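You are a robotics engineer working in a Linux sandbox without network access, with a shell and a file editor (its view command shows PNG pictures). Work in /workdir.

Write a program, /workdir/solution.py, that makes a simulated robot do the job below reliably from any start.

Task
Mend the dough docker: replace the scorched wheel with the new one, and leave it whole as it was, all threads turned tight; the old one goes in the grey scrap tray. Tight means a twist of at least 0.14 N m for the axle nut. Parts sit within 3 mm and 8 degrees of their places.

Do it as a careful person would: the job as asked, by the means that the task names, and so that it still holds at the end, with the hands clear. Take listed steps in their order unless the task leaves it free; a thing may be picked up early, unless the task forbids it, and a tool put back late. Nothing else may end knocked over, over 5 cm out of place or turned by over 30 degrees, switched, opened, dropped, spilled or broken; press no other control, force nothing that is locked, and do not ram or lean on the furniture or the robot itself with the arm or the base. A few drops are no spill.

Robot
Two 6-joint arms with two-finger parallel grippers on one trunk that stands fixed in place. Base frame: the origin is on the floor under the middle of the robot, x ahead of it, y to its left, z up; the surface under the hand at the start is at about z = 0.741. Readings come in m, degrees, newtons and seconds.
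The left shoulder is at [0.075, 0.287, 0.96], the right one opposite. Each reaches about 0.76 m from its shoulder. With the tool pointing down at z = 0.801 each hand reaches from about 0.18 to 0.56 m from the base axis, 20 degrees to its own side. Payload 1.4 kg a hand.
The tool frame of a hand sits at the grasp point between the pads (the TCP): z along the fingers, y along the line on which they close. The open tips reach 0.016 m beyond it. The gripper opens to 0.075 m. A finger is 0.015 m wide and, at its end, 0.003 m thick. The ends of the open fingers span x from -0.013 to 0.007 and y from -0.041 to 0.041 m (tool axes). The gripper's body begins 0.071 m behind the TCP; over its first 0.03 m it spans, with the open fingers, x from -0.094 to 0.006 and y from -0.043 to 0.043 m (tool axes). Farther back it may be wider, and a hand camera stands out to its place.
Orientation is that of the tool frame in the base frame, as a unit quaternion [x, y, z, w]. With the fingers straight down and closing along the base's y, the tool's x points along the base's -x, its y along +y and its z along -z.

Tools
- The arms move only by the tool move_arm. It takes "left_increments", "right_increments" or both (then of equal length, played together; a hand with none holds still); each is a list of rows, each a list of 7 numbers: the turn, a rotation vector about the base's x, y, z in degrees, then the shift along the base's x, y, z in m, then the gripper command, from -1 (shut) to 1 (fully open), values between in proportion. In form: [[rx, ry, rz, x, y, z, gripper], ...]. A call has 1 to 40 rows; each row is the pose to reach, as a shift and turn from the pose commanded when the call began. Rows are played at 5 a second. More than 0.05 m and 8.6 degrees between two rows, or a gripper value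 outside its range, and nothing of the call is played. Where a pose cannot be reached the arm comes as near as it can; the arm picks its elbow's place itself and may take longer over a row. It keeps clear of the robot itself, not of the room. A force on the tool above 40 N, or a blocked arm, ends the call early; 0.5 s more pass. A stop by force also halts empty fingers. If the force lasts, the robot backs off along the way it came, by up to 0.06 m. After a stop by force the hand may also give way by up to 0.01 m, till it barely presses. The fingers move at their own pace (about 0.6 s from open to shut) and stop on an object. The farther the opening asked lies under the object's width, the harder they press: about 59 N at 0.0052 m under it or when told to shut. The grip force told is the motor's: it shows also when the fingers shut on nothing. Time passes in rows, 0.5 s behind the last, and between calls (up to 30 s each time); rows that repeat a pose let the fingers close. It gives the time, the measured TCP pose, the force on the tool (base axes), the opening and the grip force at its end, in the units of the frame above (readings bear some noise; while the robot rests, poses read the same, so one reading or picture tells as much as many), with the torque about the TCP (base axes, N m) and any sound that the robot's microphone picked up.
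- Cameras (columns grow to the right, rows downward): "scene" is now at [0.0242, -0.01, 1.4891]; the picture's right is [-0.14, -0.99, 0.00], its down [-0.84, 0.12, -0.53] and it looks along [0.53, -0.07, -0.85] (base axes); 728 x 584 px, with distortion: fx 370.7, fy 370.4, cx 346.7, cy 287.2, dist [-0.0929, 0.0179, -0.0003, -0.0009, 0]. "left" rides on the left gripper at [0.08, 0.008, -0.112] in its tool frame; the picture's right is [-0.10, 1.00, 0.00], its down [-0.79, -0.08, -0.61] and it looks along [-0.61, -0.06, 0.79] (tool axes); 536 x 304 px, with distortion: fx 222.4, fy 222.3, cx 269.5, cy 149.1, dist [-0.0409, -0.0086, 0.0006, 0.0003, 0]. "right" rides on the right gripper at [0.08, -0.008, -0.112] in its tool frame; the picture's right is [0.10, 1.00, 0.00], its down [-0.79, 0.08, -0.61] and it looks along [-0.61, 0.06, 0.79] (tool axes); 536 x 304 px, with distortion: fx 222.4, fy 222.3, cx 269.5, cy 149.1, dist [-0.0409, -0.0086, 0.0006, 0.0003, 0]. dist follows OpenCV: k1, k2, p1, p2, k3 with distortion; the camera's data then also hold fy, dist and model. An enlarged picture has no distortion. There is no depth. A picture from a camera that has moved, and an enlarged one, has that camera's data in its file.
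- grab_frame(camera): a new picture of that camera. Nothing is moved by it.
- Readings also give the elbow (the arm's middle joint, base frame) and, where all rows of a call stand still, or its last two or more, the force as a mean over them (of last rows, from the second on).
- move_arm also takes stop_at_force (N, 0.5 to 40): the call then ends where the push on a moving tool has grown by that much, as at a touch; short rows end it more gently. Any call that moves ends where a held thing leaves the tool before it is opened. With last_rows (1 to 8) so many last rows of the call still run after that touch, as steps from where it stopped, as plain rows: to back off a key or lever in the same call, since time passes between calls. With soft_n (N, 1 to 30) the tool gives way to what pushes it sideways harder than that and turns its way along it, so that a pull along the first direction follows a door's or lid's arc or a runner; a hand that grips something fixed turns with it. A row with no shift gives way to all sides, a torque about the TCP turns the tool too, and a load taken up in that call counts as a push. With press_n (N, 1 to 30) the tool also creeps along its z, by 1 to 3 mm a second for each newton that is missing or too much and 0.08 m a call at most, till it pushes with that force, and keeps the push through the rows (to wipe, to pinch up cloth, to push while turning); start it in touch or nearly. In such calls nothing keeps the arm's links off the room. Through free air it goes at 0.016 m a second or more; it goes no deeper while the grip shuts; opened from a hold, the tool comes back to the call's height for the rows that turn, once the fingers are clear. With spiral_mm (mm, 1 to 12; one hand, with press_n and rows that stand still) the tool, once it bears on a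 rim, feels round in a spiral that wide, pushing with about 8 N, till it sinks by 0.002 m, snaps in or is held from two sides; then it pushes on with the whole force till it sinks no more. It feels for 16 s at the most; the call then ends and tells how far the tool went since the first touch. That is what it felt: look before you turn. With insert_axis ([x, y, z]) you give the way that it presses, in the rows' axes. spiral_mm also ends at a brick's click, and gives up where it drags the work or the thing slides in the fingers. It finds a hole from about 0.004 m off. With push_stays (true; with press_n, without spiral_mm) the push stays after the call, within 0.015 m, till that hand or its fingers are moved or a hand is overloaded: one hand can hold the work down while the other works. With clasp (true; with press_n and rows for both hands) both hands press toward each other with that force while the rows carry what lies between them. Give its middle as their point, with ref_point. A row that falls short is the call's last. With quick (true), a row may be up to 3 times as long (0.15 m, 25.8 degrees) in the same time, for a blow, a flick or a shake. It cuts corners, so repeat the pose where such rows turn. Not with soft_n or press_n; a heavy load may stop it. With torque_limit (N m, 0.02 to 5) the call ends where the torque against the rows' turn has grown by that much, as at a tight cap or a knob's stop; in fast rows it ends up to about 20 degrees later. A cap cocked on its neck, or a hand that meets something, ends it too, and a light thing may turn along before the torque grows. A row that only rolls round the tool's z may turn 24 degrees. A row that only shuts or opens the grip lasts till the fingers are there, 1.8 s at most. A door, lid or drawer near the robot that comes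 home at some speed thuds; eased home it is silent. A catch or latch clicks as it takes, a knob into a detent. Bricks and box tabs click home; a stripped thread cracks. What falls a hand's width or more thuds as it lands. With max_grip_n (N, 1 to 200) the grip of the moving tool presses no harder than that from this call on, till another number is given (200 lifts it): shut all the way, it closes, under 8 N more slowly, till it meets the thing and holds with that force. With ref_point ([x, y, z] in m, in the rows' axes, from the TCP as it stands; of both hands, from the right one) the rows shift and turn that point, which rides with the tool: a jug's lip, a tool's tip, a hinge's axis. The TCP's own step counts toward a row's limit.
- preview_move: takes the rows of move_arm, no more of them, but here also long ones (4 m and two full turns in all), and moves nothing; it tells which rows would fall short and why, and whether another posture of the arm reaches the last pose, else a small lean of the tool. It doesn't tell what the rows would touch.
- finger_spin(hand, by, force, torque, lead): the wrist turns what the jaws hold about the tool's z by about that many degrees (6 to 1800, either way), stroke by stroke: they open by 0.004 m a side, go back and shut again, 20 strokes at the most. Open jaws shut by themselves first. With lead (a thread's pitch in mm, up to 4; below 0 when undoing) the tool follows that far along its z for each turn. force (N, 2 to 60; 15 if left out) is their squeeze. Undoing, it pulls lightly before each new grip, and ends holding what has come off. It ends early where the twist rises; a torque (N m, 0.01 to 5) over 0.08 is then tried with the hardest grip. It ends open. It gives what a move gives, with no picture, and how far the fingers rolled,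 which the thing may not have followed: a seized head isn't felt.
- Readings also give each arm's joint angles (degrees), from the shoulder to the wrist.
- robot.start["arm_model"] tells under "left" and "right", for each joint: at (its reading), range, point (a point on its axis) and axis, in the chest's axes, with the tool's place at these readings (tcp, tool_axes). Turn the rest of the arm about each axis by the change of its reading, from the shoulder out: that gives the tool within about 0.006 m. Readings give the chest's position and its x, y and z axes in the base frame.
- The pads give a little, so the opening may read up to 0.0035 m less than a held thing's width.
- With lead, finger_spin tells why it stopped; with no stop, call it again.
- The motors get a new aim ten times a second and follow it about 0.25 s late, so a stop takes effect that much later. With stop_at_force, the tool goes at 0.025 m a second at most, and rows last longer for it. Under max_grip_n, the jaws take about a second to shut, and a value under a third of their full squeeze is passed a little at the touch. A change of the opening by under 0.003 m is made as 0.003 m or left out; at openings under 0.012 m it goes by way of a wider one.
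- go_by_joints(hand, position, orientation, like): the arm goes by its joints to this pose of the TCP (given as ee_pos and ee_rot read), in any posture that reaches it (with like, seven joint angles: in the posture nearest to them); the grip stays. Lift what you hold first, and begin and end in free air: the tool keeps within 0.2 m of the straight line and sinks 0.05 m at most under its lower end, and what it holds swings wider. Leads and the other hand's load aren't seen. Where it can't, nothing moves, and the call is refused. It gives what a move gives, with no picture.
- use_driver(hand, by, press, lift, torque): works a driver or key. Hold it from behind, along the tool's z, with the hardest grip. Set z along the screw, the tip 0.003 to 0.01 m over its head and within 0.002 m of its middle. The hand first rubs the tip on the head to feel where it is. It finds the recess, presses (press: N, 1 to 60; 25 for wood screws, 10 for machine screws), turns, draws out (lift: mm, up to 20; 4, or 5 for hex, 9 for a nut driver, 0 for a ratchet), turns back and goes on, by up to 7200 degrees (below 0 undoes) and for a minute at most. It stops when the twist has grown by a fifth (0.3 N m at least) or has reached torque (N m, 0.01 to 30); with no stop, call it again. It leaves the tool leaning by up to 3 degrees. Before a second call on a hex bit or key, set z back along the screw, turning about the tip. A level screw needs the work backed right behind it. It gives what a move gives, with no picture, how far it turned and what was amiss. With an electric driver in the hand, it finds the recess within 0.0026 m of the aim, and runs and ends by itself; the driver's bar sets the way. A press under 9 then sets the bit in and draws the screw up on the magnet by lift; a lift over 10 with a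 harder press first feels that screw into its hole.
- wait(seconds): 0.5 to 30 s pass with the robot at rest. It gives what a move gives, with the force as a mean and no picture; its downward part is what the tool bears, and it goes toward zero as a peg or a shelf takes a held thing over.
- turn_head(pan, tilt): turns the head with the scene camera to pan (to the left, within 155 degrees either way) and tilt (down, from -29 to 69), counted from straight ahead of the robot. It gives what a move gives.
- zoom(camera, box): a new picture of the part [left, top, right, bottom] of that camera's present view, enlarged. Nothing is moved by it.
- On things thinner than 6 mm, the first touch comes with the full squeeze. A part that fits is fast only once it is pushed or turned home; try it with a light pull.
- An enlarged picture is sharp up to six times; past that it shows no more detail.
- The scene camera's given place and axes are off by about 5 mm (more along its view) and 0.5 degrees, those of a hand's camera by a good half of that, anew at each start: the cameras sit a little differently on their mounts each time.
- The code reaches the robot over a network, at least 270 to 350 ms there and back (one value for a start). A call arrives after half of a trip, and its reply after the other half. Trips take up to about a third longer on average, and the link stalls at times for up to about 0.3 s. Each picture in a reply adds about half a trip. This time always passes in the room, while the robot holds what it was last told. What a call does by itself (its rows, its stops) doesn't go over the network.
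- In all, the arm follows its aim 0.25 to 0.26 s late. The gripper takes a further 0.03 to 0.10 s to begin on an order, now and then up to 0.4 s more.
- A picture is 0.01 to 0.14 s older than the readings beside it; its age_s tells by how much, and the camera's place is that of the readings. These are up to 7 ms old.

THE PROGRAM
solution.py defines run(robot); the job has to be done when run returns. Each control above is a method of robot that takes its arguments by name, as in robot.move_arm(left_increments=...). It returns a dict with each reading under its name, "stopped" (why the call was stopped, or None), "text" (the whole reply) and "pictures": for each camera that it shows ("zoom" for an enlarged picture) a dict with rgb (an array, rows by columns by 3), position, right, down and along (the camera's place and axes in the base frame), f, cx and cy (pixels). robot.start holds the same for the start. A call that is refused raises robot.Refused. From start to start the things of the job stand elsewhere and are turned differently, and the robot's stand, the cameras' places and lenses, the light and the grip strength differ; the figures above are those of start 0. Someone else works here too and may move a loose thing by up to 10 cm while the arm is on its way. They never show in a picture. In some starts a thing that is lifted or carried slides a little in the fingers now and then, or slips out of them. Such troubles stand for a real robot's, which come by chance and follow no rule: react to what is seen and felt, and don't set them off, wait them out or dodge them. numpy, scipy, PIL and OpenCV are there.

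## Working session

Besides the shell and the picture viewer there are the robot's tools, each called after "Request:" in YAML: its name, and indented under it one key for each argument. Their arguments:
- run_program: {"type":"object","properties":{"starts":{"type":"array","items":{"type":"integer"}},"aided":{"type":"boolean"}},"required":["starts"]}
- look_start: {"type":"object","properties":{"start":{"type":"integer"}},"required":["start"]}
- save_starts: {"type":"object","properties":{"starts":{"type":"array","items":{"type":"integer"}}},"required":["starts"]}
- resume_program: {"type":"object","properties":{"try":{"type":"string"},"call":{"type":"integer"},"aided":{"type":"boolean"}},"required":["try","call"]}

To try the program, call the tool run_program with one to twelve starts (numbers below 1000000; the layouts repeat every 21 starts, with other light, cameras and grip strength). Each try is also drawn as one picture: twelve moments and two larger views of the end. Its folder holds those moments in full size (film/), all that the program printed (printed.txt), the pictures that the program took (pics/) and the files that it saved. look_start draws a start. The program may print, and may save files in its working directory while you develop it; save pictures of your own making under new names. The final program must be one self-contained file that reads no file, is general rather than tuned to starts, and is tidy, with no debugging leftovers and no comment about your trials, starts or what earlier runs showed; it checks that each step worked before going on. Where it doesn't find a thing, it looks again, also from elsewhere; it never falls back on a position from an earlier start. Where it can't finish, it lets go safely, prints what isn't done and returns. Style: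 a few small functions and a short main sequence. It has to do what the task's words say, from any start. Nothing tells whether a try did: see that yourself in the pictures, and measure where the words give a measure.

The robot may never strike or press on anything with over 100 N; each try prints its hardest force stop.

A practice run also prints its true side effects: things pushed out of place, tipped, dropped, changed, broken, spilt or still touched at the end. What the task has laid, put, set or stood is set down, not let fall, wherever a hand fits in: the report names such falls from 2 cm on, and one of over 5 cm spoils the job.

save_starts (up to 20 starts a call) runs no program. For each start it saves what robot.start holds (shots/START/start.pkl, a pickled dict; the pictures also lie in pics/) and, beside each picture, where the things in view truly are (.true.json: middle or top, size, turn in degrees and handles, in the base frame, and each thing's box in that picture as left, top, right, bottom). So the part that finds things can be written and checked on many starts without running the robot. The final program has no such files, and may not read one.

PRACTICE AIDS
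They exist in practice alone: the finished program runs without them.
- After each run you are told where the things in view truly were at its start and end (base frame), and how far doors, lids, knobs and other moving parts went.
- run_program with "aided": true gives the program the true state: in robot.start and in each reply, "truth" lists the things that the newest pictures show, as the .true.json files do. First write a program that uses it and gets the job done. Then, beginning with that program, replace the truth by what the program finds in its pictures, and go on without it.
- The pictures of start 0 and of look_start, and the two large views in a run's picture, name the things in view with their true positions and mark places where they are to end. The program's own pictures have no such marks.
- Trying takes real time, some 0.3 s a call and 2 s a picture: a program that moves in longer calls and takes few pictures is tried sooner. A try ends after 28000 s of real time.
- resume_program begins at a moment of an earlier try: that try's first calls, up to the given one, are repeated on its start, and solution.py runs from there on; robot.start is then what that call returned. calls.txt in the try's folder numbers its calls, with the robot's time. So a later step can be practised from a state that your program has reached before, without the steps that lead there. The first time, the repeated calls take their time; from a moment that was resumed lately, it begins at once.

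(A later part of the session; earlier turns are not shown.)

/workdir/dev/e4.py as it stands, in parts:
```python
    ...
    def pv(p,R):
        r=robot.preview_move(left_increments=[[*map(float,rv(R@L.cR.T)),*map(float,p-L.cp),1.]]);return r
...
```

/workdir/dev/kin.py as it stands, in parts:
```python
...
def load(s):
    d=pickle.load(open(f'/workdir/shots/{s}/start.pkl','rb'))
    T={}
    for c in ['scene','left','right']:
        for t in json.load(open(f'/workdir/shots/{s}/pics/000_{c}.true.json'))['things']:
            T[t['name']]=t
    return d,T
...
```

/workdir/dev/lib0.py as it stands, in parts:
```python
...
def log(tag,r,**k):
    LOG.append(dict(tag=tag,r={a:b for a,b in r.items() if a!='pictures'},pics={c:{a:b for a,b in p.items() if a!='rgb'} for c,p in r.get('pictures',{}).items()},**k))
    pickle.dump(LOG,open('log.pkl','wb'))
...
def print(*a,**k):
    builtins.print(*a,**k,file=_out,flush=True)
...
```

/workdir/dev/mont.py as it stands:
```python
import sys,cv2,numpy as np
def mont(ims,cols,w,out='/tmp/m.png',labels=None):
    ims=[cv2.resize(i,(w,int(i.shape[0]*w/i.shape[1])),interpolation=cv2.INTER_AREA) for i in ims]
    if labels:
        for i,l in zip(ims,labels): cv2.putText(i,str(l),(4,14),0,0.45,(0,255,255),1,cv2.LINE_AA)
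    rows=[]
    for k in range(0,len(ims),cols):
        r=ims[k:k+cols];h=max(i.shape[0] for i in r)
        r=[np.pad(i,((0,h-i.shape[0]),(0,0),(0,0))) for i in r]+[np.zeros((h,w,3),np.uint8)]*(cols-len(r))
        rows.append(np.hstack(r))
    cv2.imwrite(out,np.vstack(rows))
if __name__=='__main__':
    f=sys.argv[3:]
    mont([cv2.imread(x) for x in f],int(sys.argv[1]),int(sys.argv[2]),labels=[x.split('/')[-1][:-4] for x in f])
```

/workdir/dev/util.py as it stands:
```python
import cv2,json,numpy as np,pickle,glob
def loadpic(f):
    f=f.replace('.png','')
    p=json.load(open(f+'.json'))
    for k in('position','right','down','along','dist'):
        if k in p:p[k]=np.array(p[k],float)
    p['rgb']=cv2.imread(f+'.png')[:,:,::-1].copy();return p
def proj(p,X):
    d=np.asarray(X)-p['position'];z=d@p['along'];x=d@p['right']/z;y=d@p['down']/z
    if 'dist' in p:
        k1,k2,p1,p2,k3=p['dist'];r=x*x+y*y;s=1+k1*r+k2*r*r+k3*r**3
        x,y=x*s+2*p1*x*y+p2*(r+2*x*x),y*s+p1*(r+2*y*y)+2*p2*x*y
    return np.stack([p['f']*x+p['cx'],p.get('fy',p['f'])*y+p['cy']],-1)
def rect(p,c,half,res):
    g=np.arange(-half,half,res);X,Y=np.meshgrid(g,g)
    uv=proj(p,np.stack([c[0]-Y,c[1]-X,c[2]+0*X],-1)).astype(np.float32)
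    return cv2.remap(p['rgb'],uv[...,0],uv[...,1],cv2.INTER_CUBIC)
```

```bash
cd /workdir/dev; cat e3c.py; echo ------; cat e3.py; echo -----; cat e4.py; echo ------; cat res1.py; echo -----; cat cal.py; nproc; free -g
```

```text
def upto(a): return Rot.align_vectors([a],[UP])[0].as_matrix()
def gpt(h,v,pitch=30):
    "tool coords of a point h outward and v above the finger's lowest corner"
    c,s=np.cos(np.radians(pitch)),np.sin(np.radians(pitch))
    return np.array([6-h*c-v*s,0,16+h*s-v*c])*MM
class Ctx: pass
def setup(robot):
    C=Ctx();C.robot=robot
    L=C.L=Arm(robot,'left');Rr=C.R=Arm(robot,'right')
    n=C.n=np.array(truth(robot.start,'axle nut')[0]['centre']);C.yaw=truth(robot.start,'docker frame')[0]['yaw']
    C.az=np.degrees(np.arctan2(n[1]-.3,n[0]-.06))
    Rr.to([0.25,-0.25,0.96],tool(40,30));Rr.to([0.40,-0.12,0.95],tool(52,45))
    L.to([0.33,0.28,0.9],tool(0,0),g=1)
    pic=snap_(robot,'left',[180,80,360,182])['pictures']['zoom']
    sc,f=search(pic,[Fingers(L.w,L.p,L.R)],0.012,np.arange(-10,11,2)*MM);fit,f=refine(pic,f,tilt_sd=.01,spin_sd=.01)
    C.off=L.R.T@(f[0].p-L.p);print('mount',sc,fit,C.off)
    return C
def see(C,c,half):
    L=C.L;cam=handcam(C.robot,L);cam['position']=cam['position']-L.R@C.off
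    pic=look(C.robot,'left',cam,c,half);pic['position']=pic['position']-L.R@C.off;LOG[-1].update(off=L.R@C.off,p=L.p,R=L.R,w=L.w);return pic
def side(C,dz=0,half=.035): return look(C.robot,'right',handcam(C.robot,C.R),C.n+[0,0,-.012+dz],half)
def arc(C,h0,h1,g,dz=0,step=8,**kw):
    L=C.L;n=int(np.ceil(abs(h1-h0)/step));rows=[]
    for h in np.linspace(h0,h1,n+1)[1:]:
        p,R=C.pose(h,dz);rows.append([*rv(R@L.cR.T),*(p-L.cp),g])
    r=C.robot.move_arm(left_increments=np.array(rows).tolist(),**kw);L.cp,L.cR=p,R;L.g=g;L.read(r);L.show('arc %d'%h1);log('arc',r,cp=p,cR=R);print('     ',tr(r,'axle nut','docker frame'));return r
def find_nut(C):
    L=C.L;n=C.n;R=tool(C.az,30)
    L.to(n-R[:,2]*0.09,R,g=.5);L.to(n-R[:,2]*0.04)
    top=n-[0,0,0.0178];Rw=rm([0,0,C.yaw])
    pic=see(C,top-[0,0,.01],0.04)
    s,parts=search(pic,stack(top,3,Rw)+[Part('nut',n,Rw)],0.02,(-.01,0,.01),phases=[0])
    fit,parts=refine(pic,parts);C.nut=parts[-1];C.parts=parts;print(s,fit,C.nut.p,C.nut.R[:,2])
    a=C.nut.R[:,2];T=upto(a);G=gpt(3,8);K=C.nut.p+a*.003
    def pose(h,dz=0):
        R=T@tool(C.az+h,30);return K+a*dz-R@G,R
    C.pose=pose
def nutheight(C):
    pic=see(C,C.nut.p-[0,0,.006],.028);F=[Fingers(C.L.w,C.L.p,C.L.R)]
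    s,w=search(pic,C.parts[:2],.008,(-.004,0,.004),others=F+[C.nut]);fw,w=refine(pic,w,F+[C.nut],tilt_sd=1)
    s,nn=search(pic,[C.nut],.008,(-.004,0,.004),others=F);fn,nn=refine(pic,nn,F,tilt_sd=1)
    print('   nut-wheel',(nn[0].p-w[0].p)@w[0].R*1e3,'fits',round(fw,2),round(fn,2),'nut in tool',(nn[0].p-C.L.p)@C.L.R*1e3,'tilt',np.degrees(np.arccos(nn[0].R[:,2]@w[0].R[:,2])))
    C.nut=nn[0]
------
def run(robot):
    C=setup(robot);L=C.L;find_nut(C)
    L.to(*C.pose(0));arc(C,0,-45,.3);nutheight(C);side(C)
    for i in range(34):
        dz=i*0.0003
        L.to(g=-1,tag='grip %d'%i,max_grip_n=20)
        r=arc(C,-45,45,-1,dz)
        L.to(g=0.3,tag='open');r=arc(C,45,-45,0.3,dz)
        if i%4==3:nutheight(C);side(C)
        if tr(r,'axle nut')[0][1][2]<0.9:break
-----
NAMES=('axle nut','docker frame','spiked wheel','spacer','scorched wheel')
def moved(r): return [(t['name'][:8],t['centre'],t['yaw'],t['tilt']) for t in r['truth'] if t['name'] in NAMES and (t['centre'][2]>.835 or t['name']=='docker frame' or abs(t['centre'][0]-.504)>.02)]
def run(robot):
    C=resume(robot);L=C.L
    R=tool(C.az,30);L.to(C.n+[0,0,.04],L.cR,g=.9);L.to(C.n-R[:,2]*.045,R)
    top=C.n-[0,0,0.0178];Rw=rm([0,0,C.yaw]);pic=see(C,top-[0,0,.005],0.04)
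    s,parts=search(pic,stack(top,3,Rw),0.02,(-.01,0,.01),phases=[0]);fit,parts=refine(pic,parts);print(s,fit,parts[0].p)
    a=parts[0].R[:,2];T=upto(a);top=parts[0].p
    def pose(c,h,G):
        R=T@tool(h,30);return c-R@G,R
    spots=[[.43,.19],[.42,.27],[.50,.25],[.42,.35],[.50,.34],[.40,.43]]
    items=[('nut',.0283,8,0,.3),('wheel',0,7,-28,.8),('spacer',-.0119,5,-28,.0),('wheel',-.0238,7,-43,.8),('spacer',-.0357,5,-28,.0),('wheel',-.0476,7,-35,.8)]
    for (kind,dz,v,h,g),spot in zip(items,spots):
        print('==',kind);G=gpt(4,v);h=h or C.az;c=top+a*dz
        L.to(*pose(top+a*.055,h,G),g=g);see(C,top+a*(dz+.01),.04);side(C,-.015,.05)
        L.to(*pose(c-a*.002,h,G),step=.01);see(C,c,.022)
        r=L.to(g=-1,max_grip_n=20,tag='grip');print(moved(r));see(C,c,.022);side(C,dz-.01)
        r=L.to(*pose(top+a*.055,h,G),step=.006,tag='lift');print(moved(r));see(C,top+a*.035,.035);see(C,top+a*.055,.02);side(C,0.015,.04)
        hh=np.degrees(np.arctan2(spot[1]-.3,spot[0]-.06));z=.743+(.012 if kind=='nut' else .006)
        L.to(*pose(np.r_[spot,.93],hh,G));L.to(*pose(np.r_[spot,z+.02],hh,G))
        for k in(.012,.006,0,-.006,-.012):r=L.to(*pose(np.r_[spot,z+k],hh,G),tag='down',step=.005)
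        print(moved(r));see(C,np.r_[spot,z],.025)
        L.to(g=g,tag='open');r=L.to(L.cp+[0,0,.04]);print(moved(r));see(C,np.r_[spot,z],.025);L.to(L.cp+[0,0,.15])
    L.to(*pose(top+a*.055,C.az,G));see(C,top-a*.01,.05);see(C,top+a*.01,.02);side(C,-.02,.05);side(C,0,.018)
    L.to([.25,.45,1.0],tool(40,10));snap_(robot,'scene',[130,200,400,420]);snap_(robot,'scene',[255,220,345,300])
    out=[]
    def pv(p,R):
        r=robot.preview_move(left_increments=[[*map(float,rv(R@L.cR.T)),*map(float,p-L.cp),1.]]);return r
    L.to([.42,.3,.95],tool(0,30))
    for pitch,hd,y in[(30,0,.3),(30,0,.1),(30,0,.45),(15,0,.3),(0,0,.3),(30,-45,.3),(30,-45,.1),(0,-80,.3),(15,-70,.3)]:
        row=''
        for x in np.arange(.20,.37,.02):
            r=pv(np.array([x,y,.757]),tool(hd,pitch));out.append((pitch,hd,y,x,r['text']))
    pickle.dump(out,open('pv.pkl','wb'));print(r)
------

ST={'left_ee_pos': [0.3073, 0.3018, 1.031], 'left_ee_rot': [-0.001, 1.0, 0.003, 0.002], 'right_ee_pos': [0.243, -0.1231, 1.0315], 'right_ee_rot': [-0.003, 1.0, 0.003, -0.002], 'pictures': {'left': {'position': [0.226, 0.3095, 1.141], 'right': [0.0957, 0.9954, 0.0046], 'down': [0.7851, -0.0784, 0.6144], 'along': [0.6119, -0.0552, -0.789], 'f': 222.4, 'cx': 269.5, 'cy': 149.1, 'fy': 222.3, 'dist': [-0.0409, -0.0086, 0.0006, 0.0003, 0.0], 'model': 'radial', 'age_s': 0.102}, 'right': {'position': [0.1633, -0.1335, 1.145], 'right': [-0.1051, 0.9945, 0.0063], 'down': [0.7888, 0.0796, 0.6095], 'along': [0.6056, 0.069, -0.7927], 'f': 222.4, 'cx': 269.5, 'cy': 149.1, 'fy': 222.3, 'dist': [-0.0409, -0.0086, 0.0006, 0.0003, 0.0], 'model': 'radial', 'age_s': 0.11}}}
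CP=[0.5044371426444125, 0.025405416743992583, 0.9326348791029775];CR=[[-0.18243955387908944, 0.9725902313870689, 0.14416674717439804], [0.8368946048759832, 0.230571499948023, -0.4964314693300488], [-0.516065140762163, 0.03008363711665864, -0.8560208789906717]]
def resume(robot):
    import os;print('files',os.path.exists('/workdir/runs/006_start1/log.pkl'),os.getcwd())
    C=Ctx();C.robot=robot;C.L=Arm(robot,'left');C.R=Arm(robot,'right');C.L.cp=np.array(CP);C.L.cR=np.array(CR)
    for p in ST['pictures'].values():
        for k in p:
            if isinstance(p[k],list):p[k]=np.array(p[k])
        p['rgb']=np.zeros((304,536,3))
    robot.start.update(ST)
    C.off=np.array([0.0064,0.0018,-0.0005]);C.n=np.array([0.504,0.026,0.906]);C.yaw=-103;C.az=np.degrees(np.arctan2(C.n[1]-.3,C.n[0]-.06))
    return C
-----
import vis0
from vis0 import *
from util import loadpic
from mont import mont
import pickle,glob,sys
np.set_printoptions(precision=2,suppress=True,linewidth=200)
TH=dict(wr=17.8,wh=5.9,sz=3.,r1=26.8,w0=2.6,w1=1.1,wc=7.,whole=6.,sr=12.4,sh=5.9,sc=7.,shole=6.,nr=14.9,na=.7,nk=-3.,nh=5.4,nn=8.,nb=-9.,ns=15.4,nutz=17.8,ar=5.5,tr=3.8,tt=3.1,shz=-14.,topz=22.9)
def apply(t):
    SHAPES['wheel'].update(rings=[(t['wr'],t['wh']),(t['wr'],-t['wh']),(t['wc'],t['wh']),(t['whole'],t['wh']-1)],sides=[(t['wr']+.1,-6,6)])
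    SPIKE.update(z=t['sz'],r1=t['r1'],w0=t['w0'],w1=t['w1'])
    SHAPES['spacer'].update(solid=[(6,12.4,-6,6)],rings=[(t['sr']-.15,t['sh']),(t['sr']-.15,-t['sh']),(t['sc'],t['sh']),(t['shole'],t['sh']-1)],sides=[(t['sr'],-6,6)])
    LOBE[:]=t['nr'],t['na']
    SHAPES['nut'].update(rings=[(t['nh'],9),(t['nn'],t['nb'])],lobes=[9,t['nk']],sides=[(t['ns'],-3,9),(t['nn'],-9,-3)])
    SHAPES['axle'].update(solid=[(0,5.5,-150,-14),(0,3.8,-14,0)],rings=[(t['tt'],0),(t['ar']-.2,t['shz'])],sides=[(t['ar'],-150,-15),(t['tr'],-13,-1.5)])
def build(t,top,R,n,nut=False,axle=True):
    "n parts taken off; top = middle of the 6th wheel's place"
    a=R[:,2];out=[Part('wheel' if i%2==0 else 'spacer',top-a*PITCH*i/2,R) for i in range(n,n+4)]
    if nut:out.append(Part('nut',top+a*t['nutz']*MM,R))
    if axle:out.append(Part('axle',top+a*t['topz']*MM,R))
    return out
def pics(run):
    L=[l for l in pickle.load(open(f'../runs/{run}/log.pkl','rb')) if l['tag']=='pic' and 'zoom' in l['pics']]
    return {f.split('/')[-1][:3]:f for f in sorted(glob.glob(f'../runs/{run}/pics/*zoom.png'))}
top=np.array([0.504,0.026,0.888]);R0=rm([0,0,-103])
V=[]
for run,k,n,nut in [('003_start1','009',0,1),('005_start1','018',0,1),('005_start1','020',0,1),('004_start1','020',0,1),('006_start1','012',0,1),
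   ('008_start1','232',0,0),('008_start1','233',0,0),('008_start1','236',0,0),('008_start1','258',1,0),('008_start1','259',1,0),('008_start1','261',1,0),('008_start1','359',5,0),('007_start1','235',0,0),('007_start1','238',0,0),('008_start1','334',4,0),('008_start1','335',4,0),('008_start1','241',1,0),('008_start1','243',1,0)]:
    f=f'../runs/{run}/pics/{k}_zoom'
    try:pic=loadpic(f)
    except Exception as e:print('no',f);continue
    apply(TH);ps=build(TH,top,R0,n,nut,not nut);lead=Part('wheel',top,R0)
    s,q=search(pic,ps,.022,np.arange(-12,13,4)*MM,phases=[0]);fit,q=refine(pic,q);fit,q=refine(pic,q)
    R=q[0].R;V.append(dict(pic=pic,n=n,nut=nut,top=q[0].p+R[:,2]*PITCH*n/2,R=R,name=run+k));print(run,k,round(s,2),round(fit,2))
for k,kind,c in[('255','wheel',[.414,.269,.749]),('280','spacer',[.502,.251,.749]),('228','nut',[.428,.194,.752])]:
    pic=loadpic(f'../runs/008_start1/pics/{k}_zoom');s,q=search(pic,[Part(kind,c)],.02,np.arange(-12,13,4)*MM);fit,q=refine(pic,q);print(k,s,fit)
    V.append(dict(pic=pic,kind=kind,top=q[0].p,R=q[0].R,name=k))
pic=loadpic('../runs/003_start1/pics/010_zoom');s,q=search(pic,[Part('wheel',[.402,.107,.749])],.02);fit,q=refine(pic,q);V.append(dict(pic=pic,kind='wheel',top=q[0].p,R=q[0].R,name='sc'))
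def parts(v,t): return [Part(v['kind'],v['top'],v['R'])] if 'kind' in v else build(t,v['top'],v['R'],v['n'],v['nut'],not v['nut'])
def allpts(v,t):
    apply(t);PT=[q.outline(v['pic']['position']) for q in parts(v,t)];return np.vstack([a for a,b in PT])
K=list(TH);TH0=dict(TH)
from scipy.spatial import cKDTree
for it,wd in enumerate([1.2,1,.8,.6,.5,.5]):
    H=np.eye(len(K))/.7**2;b=-H@np.array([TH[k]-TH0[k] for k in K])
    for v in V:
        apply(TH);pic=v['pic'];fit,q=refine(pic,parts(v,TH),widths=(wd,wd));v['fit']=fit
        v['R']=q[0].R;v['top']=q[0].p+(0 if 'kind' in v else v['R'][:,2]*PITCH*v['n']/2)
        ps=parts(v,TH);P,T=visible(pic,ps);A=allpts(v,TH);idx=cKDTree(A).query(P)[1];c=ps[0].p;k=scale(pic,c)
        uv,n,off,w=snap(pic,P,T,max(2,wd*k),max(.8,k*wd*.3))
        D=[np.tile(e*MM,(len(P),1)) for e in np.eye(3)]+[np.cross(e,P-c)*np.pi/180 for e in v['R'].T]
        for key in K:
            B=allpts(v,{**TH,key:TH[key]+1e-5});D.append((B-A)[idx]/1e-5 if len(B)==len(A) else 0*P)
        J=np.stack([((proj(pic,P+d*.01)-uv)*n).sum(1)*100 for d in D],1);sd=max(.5,.3*wd*k)
        ww=w/(1+(off/sd)**2)/(sd*sd*4);HH=J.T@(J*ww[:,None]);bb=J.T@(ww*off);Hi=np.linalg.inv(HH[:6,:6]+np.eye(6)*.01)
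        H+=HH[6:,6:]-HH[6:,:6]@Hi@HH[:6,6:];b+=bb[6:]-HH[6:,:6]@Hi@bb[:6]
    x=np.linalg.solve(H,b)
    for k,d in zip(K,x):TH[k]+=d*1.3
    print(it,np.mean([v['fit'] for v in V]))
print({k:round(float(v),2) for k,v in TH.items()});print(np.sqrt(np.diag(np.linalg.inv(H))))
apply(TH)
for v in V[:-4]:print(v['name'],round(v['fit'],2),(v['top']-top)*1e3,rv(v['R']@R0.T))
mont([draw(v['pic'],parts(v,TH)) for v in V if v['name'][-3:] in('020','261','235','359','228','280')],3,600)
2
               total        used        free      shared  buff/cache   available
Mem:               3           0           3           0           0           3
Swap:              0           0           0
```

```bash
cd /workdir/dev; ls ../runs/008_start1/pics | grep zoom | grep png | tr '\n' ' '; ls ../runs/008_start1; cat ../runs/008_start1/calls.txt | sed -n 160,200p
```

```text
205_zoom.png 207_zoom.png 208_zoom.png 210_zoom.png 212_zoom.png 213_zoom.png 215_zoom.png 216_zoom.png 217_zoom.png 226_zoom.png 229_zoom.png 232_zoom.png 233_zoom.png 236_zoom.png 238_zoom.png 239_zoom.png 241_zoom.png 242_zoom.png 243_zoom.png 251_zoom.png 255_zoom.png 258_zoom.png 259_zoom.png 261_zoom.png 263_zoom.png 264_zoom.png 266_zoom.png 267_zoom.png 268_zoom.png 277_zoom.png 280_zoom.png 283_zoom.png 284_zoom.png 286_zoom.png 288_zoom.png 289_zoom.png 292_zoom.png 293_zoom.png 294_zoom.png 302_zoom.png 305_zoom.png 308_zoom.png 309_zoom.png 312_zoom.png 314_zoom.png 315_zoom.png 317_zoom.png 318_zoom.png 319_zoom.png 327_zoom.png 330_zoom.png 334_zoom.png 335_zoom.png 337_zoom.png 339_zoom.png 340_zoom.png 342_zoom.png 343_zoom.png 344_zoom.png 353_zoom.png 356_zoom.png 359_zoom.png 360_zoom.png 361_zoom.png 362_zoom.png 364_zoom.png 365_zoom.png calls.txt
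film
film.png
log.pkl
out.txt
pics
printed.txt
pv.pkl
solution.py
160 352.6 s move_arm
161 355.8 s move_arm
162 357.0 s move_arm
163 360.2 s move_arm
164 361.3 s move_arm
165 363.7 s move_arm
166 364.1 s zoom
167 365.7 s move_arm
168 366.0 s zoom
169 366.4 s zoom
170 368.0 s move_arm
171 368.4 s zoom
172 370.5 s move_arm
173 370.9 s zoom
174 371.4 s zoom
175 373.4 s move_arm
176 373.7 s zoom
177 374.2 s zoom
178 374.7 s zoom
179 377.3 s move_arm
180 379.5 s move_arm
181 380.7 s move_arm
182 382.0 s move_arm
183 383.2 s move_arm
184 384.4 s move_arm
185 385.7 s move_arm
186 386.0 s zoom
187 387.9 s move_arm
188 389.1 s move_arm
189 389.4 s zoom
190 391.8 s move_arm
191 394.2 s move_arm
192 394.6 s zoom
193 395.0 s zoom
194 397.2 s move_arm
195 397.6 s zoom
196 399.6 s move_arm
197 399.9 s zoom
198 400.3 s zoom
199 403.4 s move_arm
200 403.7 s zoom
```

```bash
cd /workdir/dev; sed -i "s/('228','nut'/('229','nut'/" cal.py; rm -f /tmp/m.png; time python3 cal.py
```

```text
003_start1 009 0.58 0.63
005_start1 018 0.48 0.57
005_start1 020 0.52 0.59
004_start1 020 0.53 0.59
006_start1 012 0.53 0.55
008_start1 232 0.49 0.55
008_start1 233 0.43 0.58
008_start1 236 0.5 0.59
008_start1 258 0.52 0.65
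008_start1 259 0.37 0.45
008_start1 261 0.51 0.7
008_start1 359 0.65 0.65
007_start1 235 0.52 0.59
007_start1 238 0.42 0.55
008_start1 334 0.58 0.62
008_start1 335 0.31 0.59
008_start1 241 0.52 0.56
008_start1 243 0.3 0.65
255 0.5921645164489746 0.7265625
280 0.8845588564872742 0.8765432098765432
229 0.7229186296463013 0.6900584795321637
0 0.7457315360331008
1 0.734454952255021
2 0.7104265290583185
3 0.6837528931946939
4 0.6708687614510136
5 0.6750621135364371
{'wr': 17.66, 'wh': 6.02, 'sz': 3.02, 'r1': 26.8, 'w0': 2.61, 'w1': 1.22, 'wc': 7.04, 'whole': 5.98, 'sr': 12.31, 'sh': 5.99, 'sc': 6.97, 'shole': 6.03, 'nr': 14.96, 'na': 0.64, 'nk': -2.83, 'nh': 5.41, 'nn': 7.98, 'nb': -8.39, 'ns': 15.44, 'nutz': 17.55, 'ar': 5.34, 'tr': 3.91, 'tt': 3.07, 'shz': -13.68, 'topz': 22.47}
[0.03 0.02 0.01 0.04 0.02 0.01 0.03 0.05 0.03 0.03 0.04 0.09 0.04 0.03 0.05 0.05 0.39 0.34 0.07 0.05 0.02 0.03 0.06 0.08 0.06]
003_start1009 0.66 [ 7.73  2.46 -2.56] [0.22 0.25 0.04]
005_start1018 0.67 [-1.92 -3.35  2.95] [-0.55 -1.69  1.16]
005_start1020 0.65 [-3.21 -4.18  2.65] [-0.73 -1.59  0.82]
004_start1020 0.67 [-1.49 -3.31  3.07] [-0.6  -1.59  1.14]
006_start1012 0.64 [ 1.67 -0.45  0.92] [-0.35 -1.83  1.18]
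008_start1232 0.64 [-1.81 -3.99  2.75] [-0.67 -1.76 -1.43]
008_start1233 0.61 [ -5.67   0.76 -10.9 ] [-2.41 -0.6   1.34]
008_start1236 0.68 [-2.71 -3.88  2.6 ] [-0.79 -1.76 -1.52]
008_start1258 0.72 [-2.21 -4.14  3.17] [-0.71 -1.6   1.14]
008_start1259 0.48 [ -5.66   0.91 -10.85] [-3.13 -0.41 -2.95]
008_start1261 0.77 [-3.18 -3.17  2.66] [-0.71 -1.55  1.27]
008_start1359 0.71 [-0.98 -3.41  3.19] [-0.93 -1.68  1.2 ]
007_start1235 0.71 [-1.02 -3.07  2.98] [-0.67 -1.89 -1.35]
007_start1238 0.6 [ -5.98   0.71 -10.85] [-2.42 -0.72  0.96]
008_start1334 0.68 [-0.76 -4.58  2.21] [-0.8  -1.62  1.1 ]
008_start1335 0.55 [ -4.6    2.02 -12.27] [-1.67 -1.37  3.02]
008_start1241 0.6 [-2.73 -3.73  4.32] [ 0.05 -0.82 -2.46]
008_start1243 0.66 [ -5.28   1.47 -11.04] [-3.15 -0.45 -0.01]
real	0m48.264s
user	0m39.666s
sys	0m0.649s
```

View /tmp/m.png

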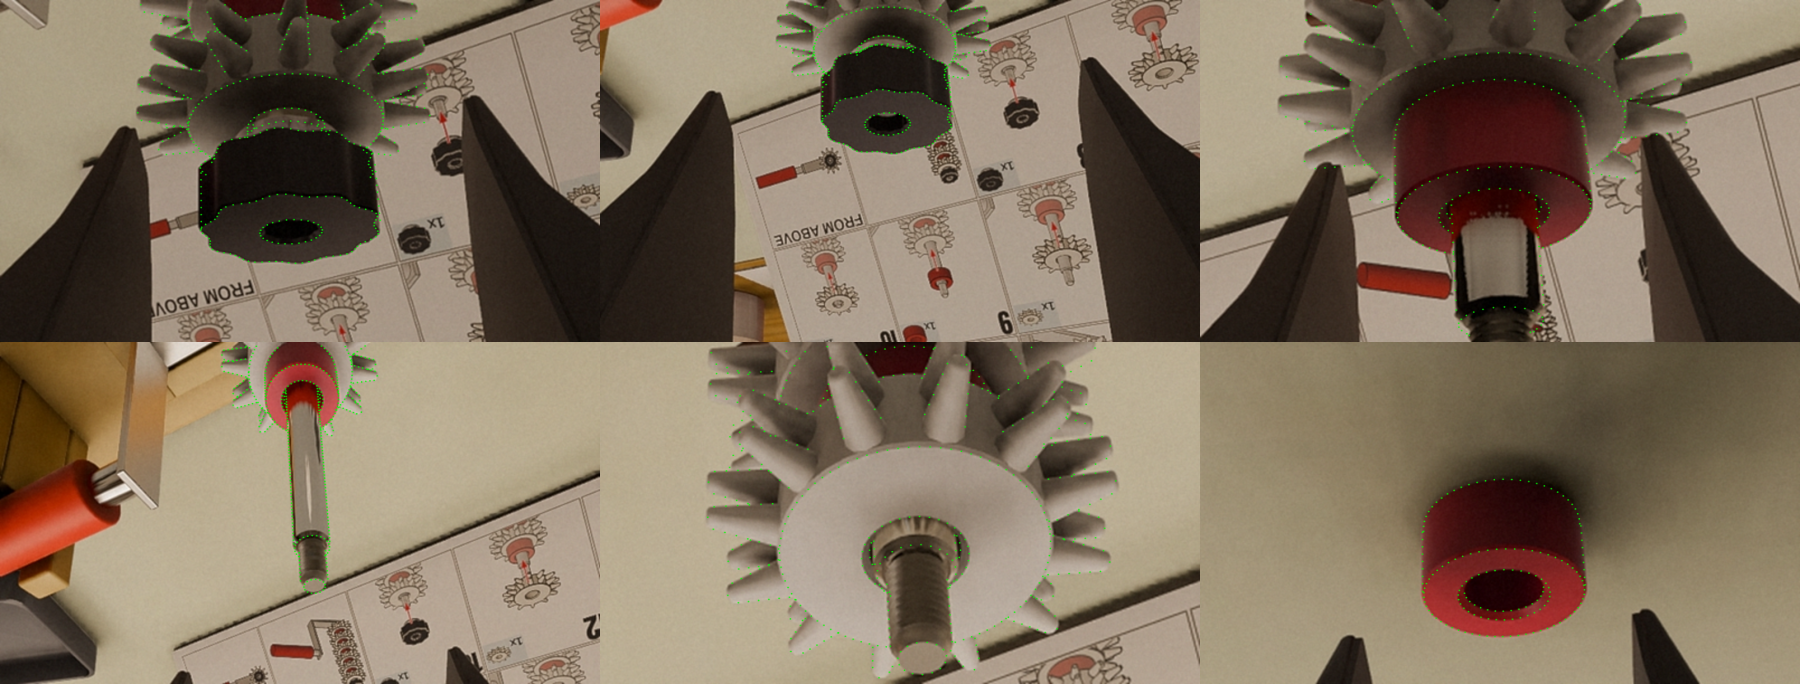

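```bash
cd /workdir; grep -v '^\[' runs/008_start1/out.txt | cut -c1-175 | sed -n 1,50p; python3 - <<'E'
import pickle
L=pickle.load(open('/workdir/runs/008_start1/log.pkl','rb'))
print(L[3]['r']['text'][:900]); print(L[3]['r'].keys())
P=pickle.load(open('/workdir/runs/008_start1/pv.pkl','rb'))
print(P[0][-1]); print(P[9][-1])
for l in pickle.load(open('/workdir/runs/007_start1/log.pkl','rb')):
    if 'reach' in l['r']['text']: print(l['r']['text'][:500]); break
E
```

```text
files True /workdir/runs/008_start1
 l t=361.3 p [0.5038 0.0259 0.9477] cmd-p mm [ 0.2  0.1 -1.7] rot [ 0.1  0.1 -0.1] F [-6.2  3.3 -1.8] M [-0.02 -0.05  0.  ] w 0.0714 0.1 
 l t=363.7 p [0.4852 0.0381 0.9415] cmd-p mm [-0.3 -0.3  3.5] rot [-0.2 -0.5  0.3] F [ 1.7 -1.  -0.2] M [ 0.    0.03 -0.04] w 0.0714 0.2 
0.3885674774646759 0.4626218851570964 [0.5063 0.018  0.8935]
== nut
 l t=365.7 p [0.4984 0.0221 0.9598] cmd-p mm [-0.2  0.2 -2.8] rot [0.3 0.2 0.3] F [-4.8  4.4 -2.4] M [ 0.01 -0.06 -0.02] w 0.0595 0.0 
 l t=368.0 p [0.4995 0.0228 0.9279] cmd-p mm [-0.3 -0.8  0.4] rot [-0.  -0.   0.1] F [ 1.5 -1.6  1.5] M [0.04 0.06 0.01] w 0.0485 0.1 
grip l t=370.5 p [0.4992 0.0232 0.9278] cmd-p mm [ 0.  -1.2  0.5] rot [-0.  -0.   0.1] F [-0.4  0.  -0.1] M [-0.03  0.02 -0.01] w 0.0312 19.4 
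lift l t=373.4 p [0.4981 0.0226 0.9544] cmd-p mm [ 0.1 -0.3  2.6] rot [-0.1 -0.3  0. ] F [ 1.6 -0.7 -0.9] M [-0.04 -0.03 -0.03] w 0.0312 19.9 
 l t=377.3 p [0.4221 0.1918 0.9365] cmd-p mm [1.1 0.2 2.1] rot [-0.1 -0.7 -0. ] F [ 2.5 -1.   0.8] M [0.04 0.02 0.02] w 0.0312 20.0 
 l t=379.5 p [0.4241 0.1917 0.784 ] cmd-p mm [-0.9  0.3 -0.4] rot [ 0.1  0.  -0. ] F [0.7 0.4 1.7] M [ 0.04  0.05 -0.05] w 0.0312 20.3 
down l t=380.7 p [0.4236 0.1924 0.7758] cmd-p mm [-0.4 -0.4 -0.2] rot [ 0.1 -0.2 -0.1] F [-0.2  0.6  0.4] M [-0.04  0.03  0.02] w 0.0312 20.1 
down l t=382.0 p [0.4248 0.1916 0.7705] cmd-p mm [-1.6  0.4 -0.9] rot [ 0.1  0.  -0.1] F [-0.1 -0.7  0. ] M [0.06 0.   0.01] w 0.0312 19.7 
down l t=383.2 p [0.4237 0.1921 0.7646] cmd-p mm [-0.5 -0.1 -1. ] rot [ 0.1 -0.1 -0.1] F [ 0.9 -0.6  1. ] M [0.02 0.06 0.08] w 0.0312 19.8 
down l t=384.4 p [0.4236 0.1921 0.7634] cmd-p mm [-0.4 -0.1 -5.8] rot [ 0.1  0.  -0.1] F [-3.3  0.4  6.3] M [0.06 0.02 0.04] w 0.0312 20.0 
down l t=385.7 p [0.4236 0.1917 0.7629] cmd-p mm [ -0.4   0.3 -11.3] rot [ 0.2  0.2 -0.1] F [-5.2  0.8 11.5] M [0.16 0.11 0.05] w 0.0312 20.2 
open l t=387.9 p [0.4238 0.1915 0.7639] cmd-p mm [ -0.6   0.5 -12.3] rot [ 0.1  0.3 -0. ] F [-0.4  0.  -0.1] M [-0.01  0.06 -0.03] w 0.049 0.0 
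 l t=389.1 p [0.4223 0.1921 0.7895] cmd-p mm [ 0.9 -0.1  2.1] rot [-0.  -0.2 -0. ] F [ 1.   0.2 -1.4] M [-0.02 -0.02 -0.01] w 0.049 0.0 
 l t=391.8 p [0.4233 0.1926 0.9376] cmd-p mm [-0.1 -0.6  4. ] rot [-0.1 -0.3 -0. ] F [ 1.   0.  -2.2] M [-0.03 -0.02 -0.02] w 0.049 0.1 
== wheel
 l t=394.2 p [0.4992 0.0235 0.9598] cmd-p mm [-1.3 -1.5 -1.8] rot [ 0.2 -0.  -0.2] F [-4.8  3.8 -1.4] M [-0.01 -0.05 -0.02] w 0.0671 0.1 
 l t=397.2 p [0.5014 0.0212 0.9055] cmd-p mm [-1.4  0.1 -4.5] rot [ 0.2 -0.  -0.2] F [0.6 0.3 0.9] M [ 0.04  0.05 -0.02] w 0.0671 0.1 
grip l t=399.6 p [0.5011 0.0212 0.9015] cmd-p mm [-1.1  0.1 -0.5] rot [ 0.3 -0.  -0.1] F [1.3 0.5 0.5] M [-0.02  0.02  0.  ] w 0.0522 19.0 
lift l t=403.4 p [0.4981 0.022  0.9522] cmd-p mm [-0.2 -0.   5.8] rot [-0.2 -0.7  0.1] F [-2.2  1.8 -1.2] M [-0.01 -0.02 -0.01] w 0.0522 19.2 
 l t=407.9 p [0.4119 0.2698 0.9381] cmd-p mm [1.  0.9 1.5] rot [-0.2 -0.5 -0. ] F [ 1.9 -1.   0.1] M [ 0.02  0.01 -0.02] w 0.0522 18.9 
 l t=410.2 p [0.4135 0.2696 0.7793] cmd-p mm [-0.6  1.1 -0.7] rot [-0.2  0.1 -0. ] F [-1.5 -0.2  0.9] M [0.02 0.03 0.03] w 0.0522 19.7 
down l t=411.4 p [0.4131 0.2695 0.7714] cmd-p mm [-0.2  1.2 -0.8] rot [-0.2 -0.2 -0. ] F [-2.3 -0.3  1.7] M [-0.01  0.06 -0.03] w 0.0522 19.4 
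down l t=412.6 p [0.4142 0.2697 0.7654] cmd-p mm [-1.3  1.  -0.8] rot [-0.2  0.1 -0. ] F [-1.5  0.5 -0.7] M [ 0.02 -0.03  0.02] w 0.0522 19.2 
down l t=413.9 p [0.4145 0.2697 0.7629] cmd-p mm [-1.6  1.  -4.3] rot [-0.2  0.3 -0. ] F [-5.2 -1.2  7.4] M [0.18 0.02 0.13] w 0.0522 19.1 
down l t=415.1 p [0.4145 0.2697 0.7625] cmd-p mm [-1.6  1.  -9.9] rot [-0.2  0.3 -0. ] F [-6.3 -0.4 11.1] M [0.28 0.02 0.16] w 0.0522 19.3 
down l t=416.3 p [0.4145 0.2697 0.7619] cmd-p mm [ -1.6   1.  -15.3] rot [-0.2  0.3 -0. ] F [-9.5 -0.6 19. ] M [0.44 0.06 0.24] w 0.0522 19.4 
open l t=418.5 p [0.4144 0.2687 0.7641] cmd-p mm [ -1.5   2.  -17.5] rot [0.2 0.3 0.1] F [-2.4 -0.2  1.1] M [ 0.15 -0.04  0.07] w 0.0671 0.0 
 l t=419.8 p [0.4113 0.271  0.7843] cmd-p mm [ 1.6 -0.3  2.3] rot [ 0.  -0.5  0. ] F [-0.2 -0.5 -1.6] M [ 0.   -0.05  0.05] w 0.0673 0.1 
 l t=422.5 p [0.4131 0.27   0.933 ] cmd-p mm [-0.2  0.7  3.6] rot [-0.  -0.5  0.3] F [ 0.9  0.4 -2.8] M [-0.02 -0.08 -0.03] w 0.0673 0.0 
== spacer
 l t=425.6 p [0.4984 0.0223 0.9605] cmd-p mm [-0.5 -0.3 -0.5] rot [ 0.1  0.2 -0.1] F [-5.2  4.1 -1.7] M [-0.03 -0.02  0.  ] w 0.0391 0.0 
 l t=428.9 p [0.5017 0.0192 0.8949] cmd-p mm [-1.3  2.  -3.7] rot [0.1 0.3 0.1] F [ 3.5 -1.8  0.8] M [ 0.05  0.06 -0.02] w 0.0391 0.0 
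grip l t=431.3 p [0.5032 0.0194 0.8938] cmd-p mm [-2.8  1.8 -2.6] rot [0.3 0.4 0.1] F [ 0.2  0.1 -0.1] M [ 0.01 -0.01 -0.04] w 0.0236 18.1 
lift l t=435.5 p [0.4982 0.0215 0.9546] cmd-p mm [-0.3  0.5  5.4] rot [-0.1 -0.4  0.2] F [-2.8  2.1 -1.4] M [ 0.01 -0.03 -0.07] w 0.0236 18.6 
 l t=439.7 p [0.4927 0.2508 0.9378] cmd-p mm [0.1 0.1 3.8] rot [-0.3 -0.4  0.1] F [ 0.4 -0.7  2. ] M [0.02 0.06 0.01] w 0.0236 18.5 
 l t=442.0 p [0.4937 0.2499 0.7827] cmd-p mm [-0.9  1.  -2.1] rot [ 0.   0.2 -0. ] F [-2.5 -0.4  1.8] M [ 0.01  0.08 -0.02] w 0.0236 18.5 
down l t=443.2 p [0.4941 0.2507 0.7747] cmd-p mm [-1.3  0.2 -2.1] rot [ 0.   0.1 -0.2] F [ 0.1 -0.9  0.6] M [0.01 0.03 0.01] w 0.0236 18.7 
down l t=444.4 p [0.495  0.2505 0.7695] cmd-p mm [-2.2  0.4 -2.9] rot [ 0.   0.2 -0.2] F [0.8 0.  0.4] M [0. 0. 0.] w 0.0236 18.6 
down l t=445.6 p [0.495  0.2508 0.7637] cmd-p mm [-2.2  0.1 -3.1] rot [ 0.   0.2 -0.2] F [ 0.2 -0.9  0.7] M [ 0.01  0.   -0.01] w 0.0236 18.4 
down l t=446.9 p [0.4983 0.2508 0.7632] cmd-p mm [-5.5  0.1 -8.6] rot [ 0.1  1.  -0.2] F [-0.8  1.   2.9] M [0.04 0.04 0.  ] w 0.0236 18.7 
down l t=448.1 p [0.5021 0.2498 0.7631] cmd-p mm [ -9.3   1.1 -14.5] rot [ 0.2  2.  -0.1] F [-0.9  0.   5.8] M [0.06 0.09 0.01] w 0.0236 19.3 
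open l t=450.3 p [0.5025 0.2495 0.7644] cmd-p mm [ -9.7   1.4 -15.8] rot [ 0.2  2.  -0. ] F [-0.1  0.1 -0.3] M [-0.04  0.01  0.02] w 0.0374 0.0 
 l t=451.6 p [0.492 0.25  0.786] cmd-p mm [0.8 0.9 2.6] rot [-0.  -0.   0.1] F [ 0.  -0.2 -1.4] M [ 0.02 -0.02  0.03] w 0.0374 0.1 
 l t=454.3 p [0.4906 0.2508 0.9334] cmd-p mm [2.2 0.1 5.2] rot [-0.1 -0.5  0.1] F [ 0.1  0.1 -1.3] M [-0.02 -0.06  0.02] w 0.0374 0.0 
== wheel
clock: 365.7
left_ee_pos: [0.4984, 0.0221, 0.9598]
left_ee_rot: [0.265, 0.923, -0.074, 0.27]
left_ft_force: [-4.8, 4.4, -2.4]
left_moment: [0.01, -0.06, -0.02]
left_width: 0.0595
left_finger_force: 0.0
left_joint angles: [32.5, 36.0, 0.0, 64.8, 46.7, 90.6, 0.4]
left_elbow: [0.2078, 0.2062, 1.173]
right_ee_pos: [0.3973, -0.1226, 0.9485]
right_ee_rot: [-0.404, 0.833, 0.164, 0.341]
right_ft_force: [0.3, -0.6, 0.8]
right_moment: [0.01, 0.0, -0.01]
right_width: 0.075
right_finger_force: 0.0
right_joint angles: [21.3, -1.1, 0.0, 120.8, 20.0, 69.3, -22.9]
right_elbow: [0.0738, -0.2951, 1.224]
left joints allow a turn about the tool's z of: [120.0, -120.0]
chest position: [-0.0001, 0.0001, 0.96]
chest axes: [[1.0, 0.0, 0.0], [0.0, 1.0, 0.0], [0.0, 0.0, 1.0]]
head pan, tilt: [-8.9, 57.8]
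dict_keys(['stopped', 'text', 'clock', 'left_ee_pos', 'left_ee_rot', 'left_ft_force', 'left_moment', 'left_width', 'left_finger_force', 'left_joint angles', 'left_elbow', 'right_ee_pos', 'right_ee_rot', 'right_ft_force', 'right_moment', 'right_width', 'right_finger_force', 'right_joint angles', 'right_elbow', "left joints allow a turn about the tool's z of", 'chest position', 'chest axes', 'head pan, tilt', 'truth'])
left hand would fall short: row 1 (row 1: the arm would meet the robot's body; short by 0.087 m and 0.0 degrees; no clear posture reaches the last pose from here)
left hand would fall short: row 1 (row 1: the arm would meet the robot's body; short by 0.105 m and 0.0 degrees; no clear posture reaches the last pose from here; it does with the tool turned by [0.0, 30.0, 0.0] degrees about the base axes)
clock: 379.9
left_ee_pos: [0.2962, 0.2029, 0.8151]
left_ee_rot: [0.189, 0.942, -0.05, 0.272]
left_ft_force: [0.0, -0.3, 0.5]
left_moment: [0.0, 0.02, 0.03]
left_width: 0.0312
left_finger_force: 19.8
left_joint angles: [22.7, -6.9, 0.0, 156.2, -1.3, 90.4, -0.1]
left_elbow: [0.0491, 0.3048, 1.2221]
left hand out of reach, approached as far as the arm can: row 6 (row 6: the arm would meet the robot's body; short by 0.008 m and 0.0 degrees)
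right_ee_pos: [0.3973, -0.1226, 0.9485]
right_ee_rot: [-0.4
```

```bash
cd /workdir/dev; python3 - <<'E'
from kin import *
np.set_printoptions(precision=3,suppress=True,linewidth=200)
for s in range(20):
    d,T=load(s)
    things={}
    for c in ['scene','left','right']:
        for t in json.load(open(f'/workdir/shots/{s}/pics/000_{c}.true.json'))['things']:
            things[(t['name'],tuple(t['centre']))]=t
    f=lambda n:[t for t in things.values() if n in t['name']]
    if s==0:
        for t in things.values(): print({k:v for k,v in t.items() if k!='box'})
    n=f('nut')[0];w=[t for t in f('wheel') if np.hypot(*(np.array(t['centre'])-n['centre'])[:2])>.03]
    print(s,n['centre'],f('frame')[0].get('yaw') if f('frame') else None,'W',[(t['centre'],t['tilt']) for t in w],'T',[(t['centre'][:2],t['yaw']) for t in f('tray')],'L',[(t['centre'][:2],t['yaw']) for t in f('leaflet')])
E
```

```text
Traceback (most recent call last):
  File "<stdin>", line 8, in <module>
KeyError: 'centre'
```

```bash
cd /workdir/dev; python3 - <<'E'
from kin import *
np.set_printoptions(precision=3,suppress=True,linewidth=200)
for s in range(20):
    things={}
    for c in ['scene','left','right']:
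        for t in json.load(open(f'/workdir/shots/{s}/pics/000_{c}.true.json'))['things']:
            t.setdefault('centre',t.get('top'))
            things[(t['name'],tuple(t['centre']))]=t
    f=lambda n:[t for t in things.values() if n in t['name']]
    if s==0:
        for t in things.values(): print({k:v for k,v in t.items() if k!='box'})
    n=f('nut')[0];w=[t for t in f('wheel') if np.hypot(*(np.array(t['centre'])-n['centre'])[:2])>.03]
    print(s,n['centre'],f('frame')[0].get('yaw') if f('frame') else None,'W',[(t['centre'],t['tilt']) for t in w],'T',[(t['centre'][:2],t['yaw']) for t in f('tray')],'L',[(t['centre'][:2],t['yaw']) for t in f('leaflet')])
E
```

```text
{'name': 'spiked wheel', 'centre': [0.496, 0.028, 0.767], 'size': [0.054, 0.054, 0.012], 'yaw': -92.0, 'tilt': 0, 'foot_top_z': [0.761, 0.773]}
{'name': 'spiked wheel', 'centre': [0.496, 0.028, 0.791], 'size': [0.054, 0.054, 0.012], 'yaw': -92.0, 'tilt': 0, 'foot_top_z': [0.785, 0.797]}
{'name': 'spiked wheel', 'centre': [0.496, 0.028, 0.814], 'size': [0.054, 0.054, 0.012], 'yaw': -92.0, 'tilt': 0, 'foot_top_z': [0.808, 0.82]}
{'name': 'new wheel', 'centre': [0.469, 0.225, 0.747], 'size': [0.054, 0.054, 0.012], 'yaw': 34.0, 'tilt': 0, 'foot_top_z': [0.741, 0.753]}
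{'name': 'spiked wheel', 'centre': [0.496, 0.028, 0.862], 'size': [0.054, 0.054, 0.012], 'yaw': -92.0, 'tilt': 0, 'foot_top_z': [0.856, 0.868]}
{'name': 'spiked wheel', 'centre': [0.496, 0.028, 0.886], 'size': [0.054, 0.054, 0.012], 'yaw': -92.0, 'tilt': 0, 'foot_top_z': [0.88, 0.892]}
{'name': 'axle nut', 'centre': [0.496, 0.028, 0.905], 'size': [0.032, 0.032, 0.018], 'yaw': -106.0, 'tilt': 0, 'foot_top_z': [0.896, 0.914]}
{'name': 'scorched wheel', 'centre': [0.496, 0.028, 0.838], 'size': [0.054, 0.054, 0.012], 'yaw': -92.0, 'tilt': 0, 'foot_top_z': [0.832, 0.844]}
{'name': 'grey scrap tray', 'top': [0.378, -0.296, 0.745], 'size': [0.132, 0.092], 'yaw': -96.0, 'centre': [0.378, -0.296, 0.745]}
{'name': 'docker frame', 'centre': [0.493, -0.063, 0.831], 'size': [0.209, 0.026, 0.156], 'yaw': -92.0, 'tilt': 0, 'foot_top_z': [0.753, 0.909]}
{'name': 'scrap tray', 'centre': [0.378, -0.296, 0.756], 'size': [0.15, 0.11, 0.03], 'yaw': -96.0, 'tilt': 0, 'foot_top_z': [0.741, 0.771]}
0 [0.496, 0.028, 0.905] -92.0 W [([0.469, 0.225, 0.747], 0)] T [([0.378, -0.296], -96.0), ([0.378, -0.296], -96.0)] L []
1 [0.504, 0.026, 0.906] -103.0 W [([0.402, 0.107, 0.749], 0)] T [([0.538, -0.324], -119.0)] L []
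2 [0.505, 0.076, 0.91] -100.0 W [([0.452, 0.359, 0.751], 0)] T [([0.477, -0.29], -82.0), ([0.477, -0.29], -82.0)] L []
3 [0.503, 0.106, 0.898] -82.0 W [([0.36, 0.224, 0.739], 0)] T [([0.432, -0.24], -55.0), ([0.432, -0.24], -55.0)] L []
4 [0.476, 0.077, 0.9] -90.0 W [([0.445, 0.319, 0.742], 0)] T [([0.407, -0.231], -62.0), ([0.407, -0.231], -62.0)] L [([0.691, 0.116], -70.0)]
5 [0.535, 0.144, 0.902] -97.0 W [([0.621, 0.134, 0.745], 0)] T [([0.453, -0.179], -122.0), ([0.453, -0.179], -122.0)] L []
6 [0.495, 0.125, 0.907] -92.0 W [([0.394, 0.229, 0.749], 0)] T [([0.504, -0.209], -96.0), ([0.504, -0.209], -96.0)] L []
7 [0.456, 0.136, 0.901] -79.0 W [([0.557, 0.09, 0.745], 0)] T [([0.627, -0.084], -106.0), ([0.627, -0.084], -106.0)] L []
8 [0.442, 0.272, 0.91] -82.0 W [([0.342, 0.093, 0.753], 0)] T [([0.561, -0.059], -92.0), ([0.561, -0.059], -92.0)] L []
9 [0.493, 0.117, 0.896] -84.0 W [([0.476, 0.375, 0.737], 0)] T [([0.486, -0.209], -109.0), ([0.486, -0.209], -109.0)] L []
10 [0.468, 0.119, 0.901] -86.0 W [([0.586, 0.137, 0.743], 0)] T [([0.62, -0.191], -72.0), ([0.62, -0.191], -72.0)] L []
11 [0.537, 0.246, 0.908] -86.0 W [([0.386, 0.367, 0.75], 0)] T [([0.463, -0.106], -94.0), ([0.463, -0.106], -94.0)] L []
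12 [0.529, 0.075, 0.905] -96.0 W [([0.458, 0.195, 0.746], 0)] T [([0.462, -0.234], -111.0), ([0.462, -0.234], -111.0)] L []
13 [0.497, 0.092, 0.898] -90.0 W [([0.425, 0.167, 0.739], 0)] T [([0.52, -0.258], -54.0), ([0.52, -0.258], -54.0)] L []
14 [0.526, 0.089, 0.897] -99.0 W [([0.446, 0.072, 0.739], 0)] T [([0.36, -0.224], -87.0), ([0.36, -0.224], -87.0)] L []
15 [0.434, 0.311, 0.909] -77.0 W [([0.453, 0.432, 0.752], 0)] T [([0.478, -0.001], -73.0), ([0.478, -0.001], -73.0)] L []
16 [0.51, 0.171, 0.899] -93.0 W [([0.554, 0.3, 0.742], 0)] T [([0.429, -0.122], -89.0), ([0.429, -0.122], -89.0)] L []
17 [0.539, 0.232, 0.907] -78.0 W [([0.438, 0.44, 0.749], 0)] T [([0.708, 0.074], -81.0)] L []
18 [0.518, 0.175, 0.896] -82.0 W [([0.576, 0.282, 0.739], 0)] T [([0.488, -0.166], -89.0), ([0.488, -0.166], -89.0)] L []
19 [0.442, 0.251, 0.905] -82.0 W [([0.263, 0.268, 0.748], 0)] T [([0.561, -0.075], -79.0), ([0.561, -0.075], -79.0)] L []
```

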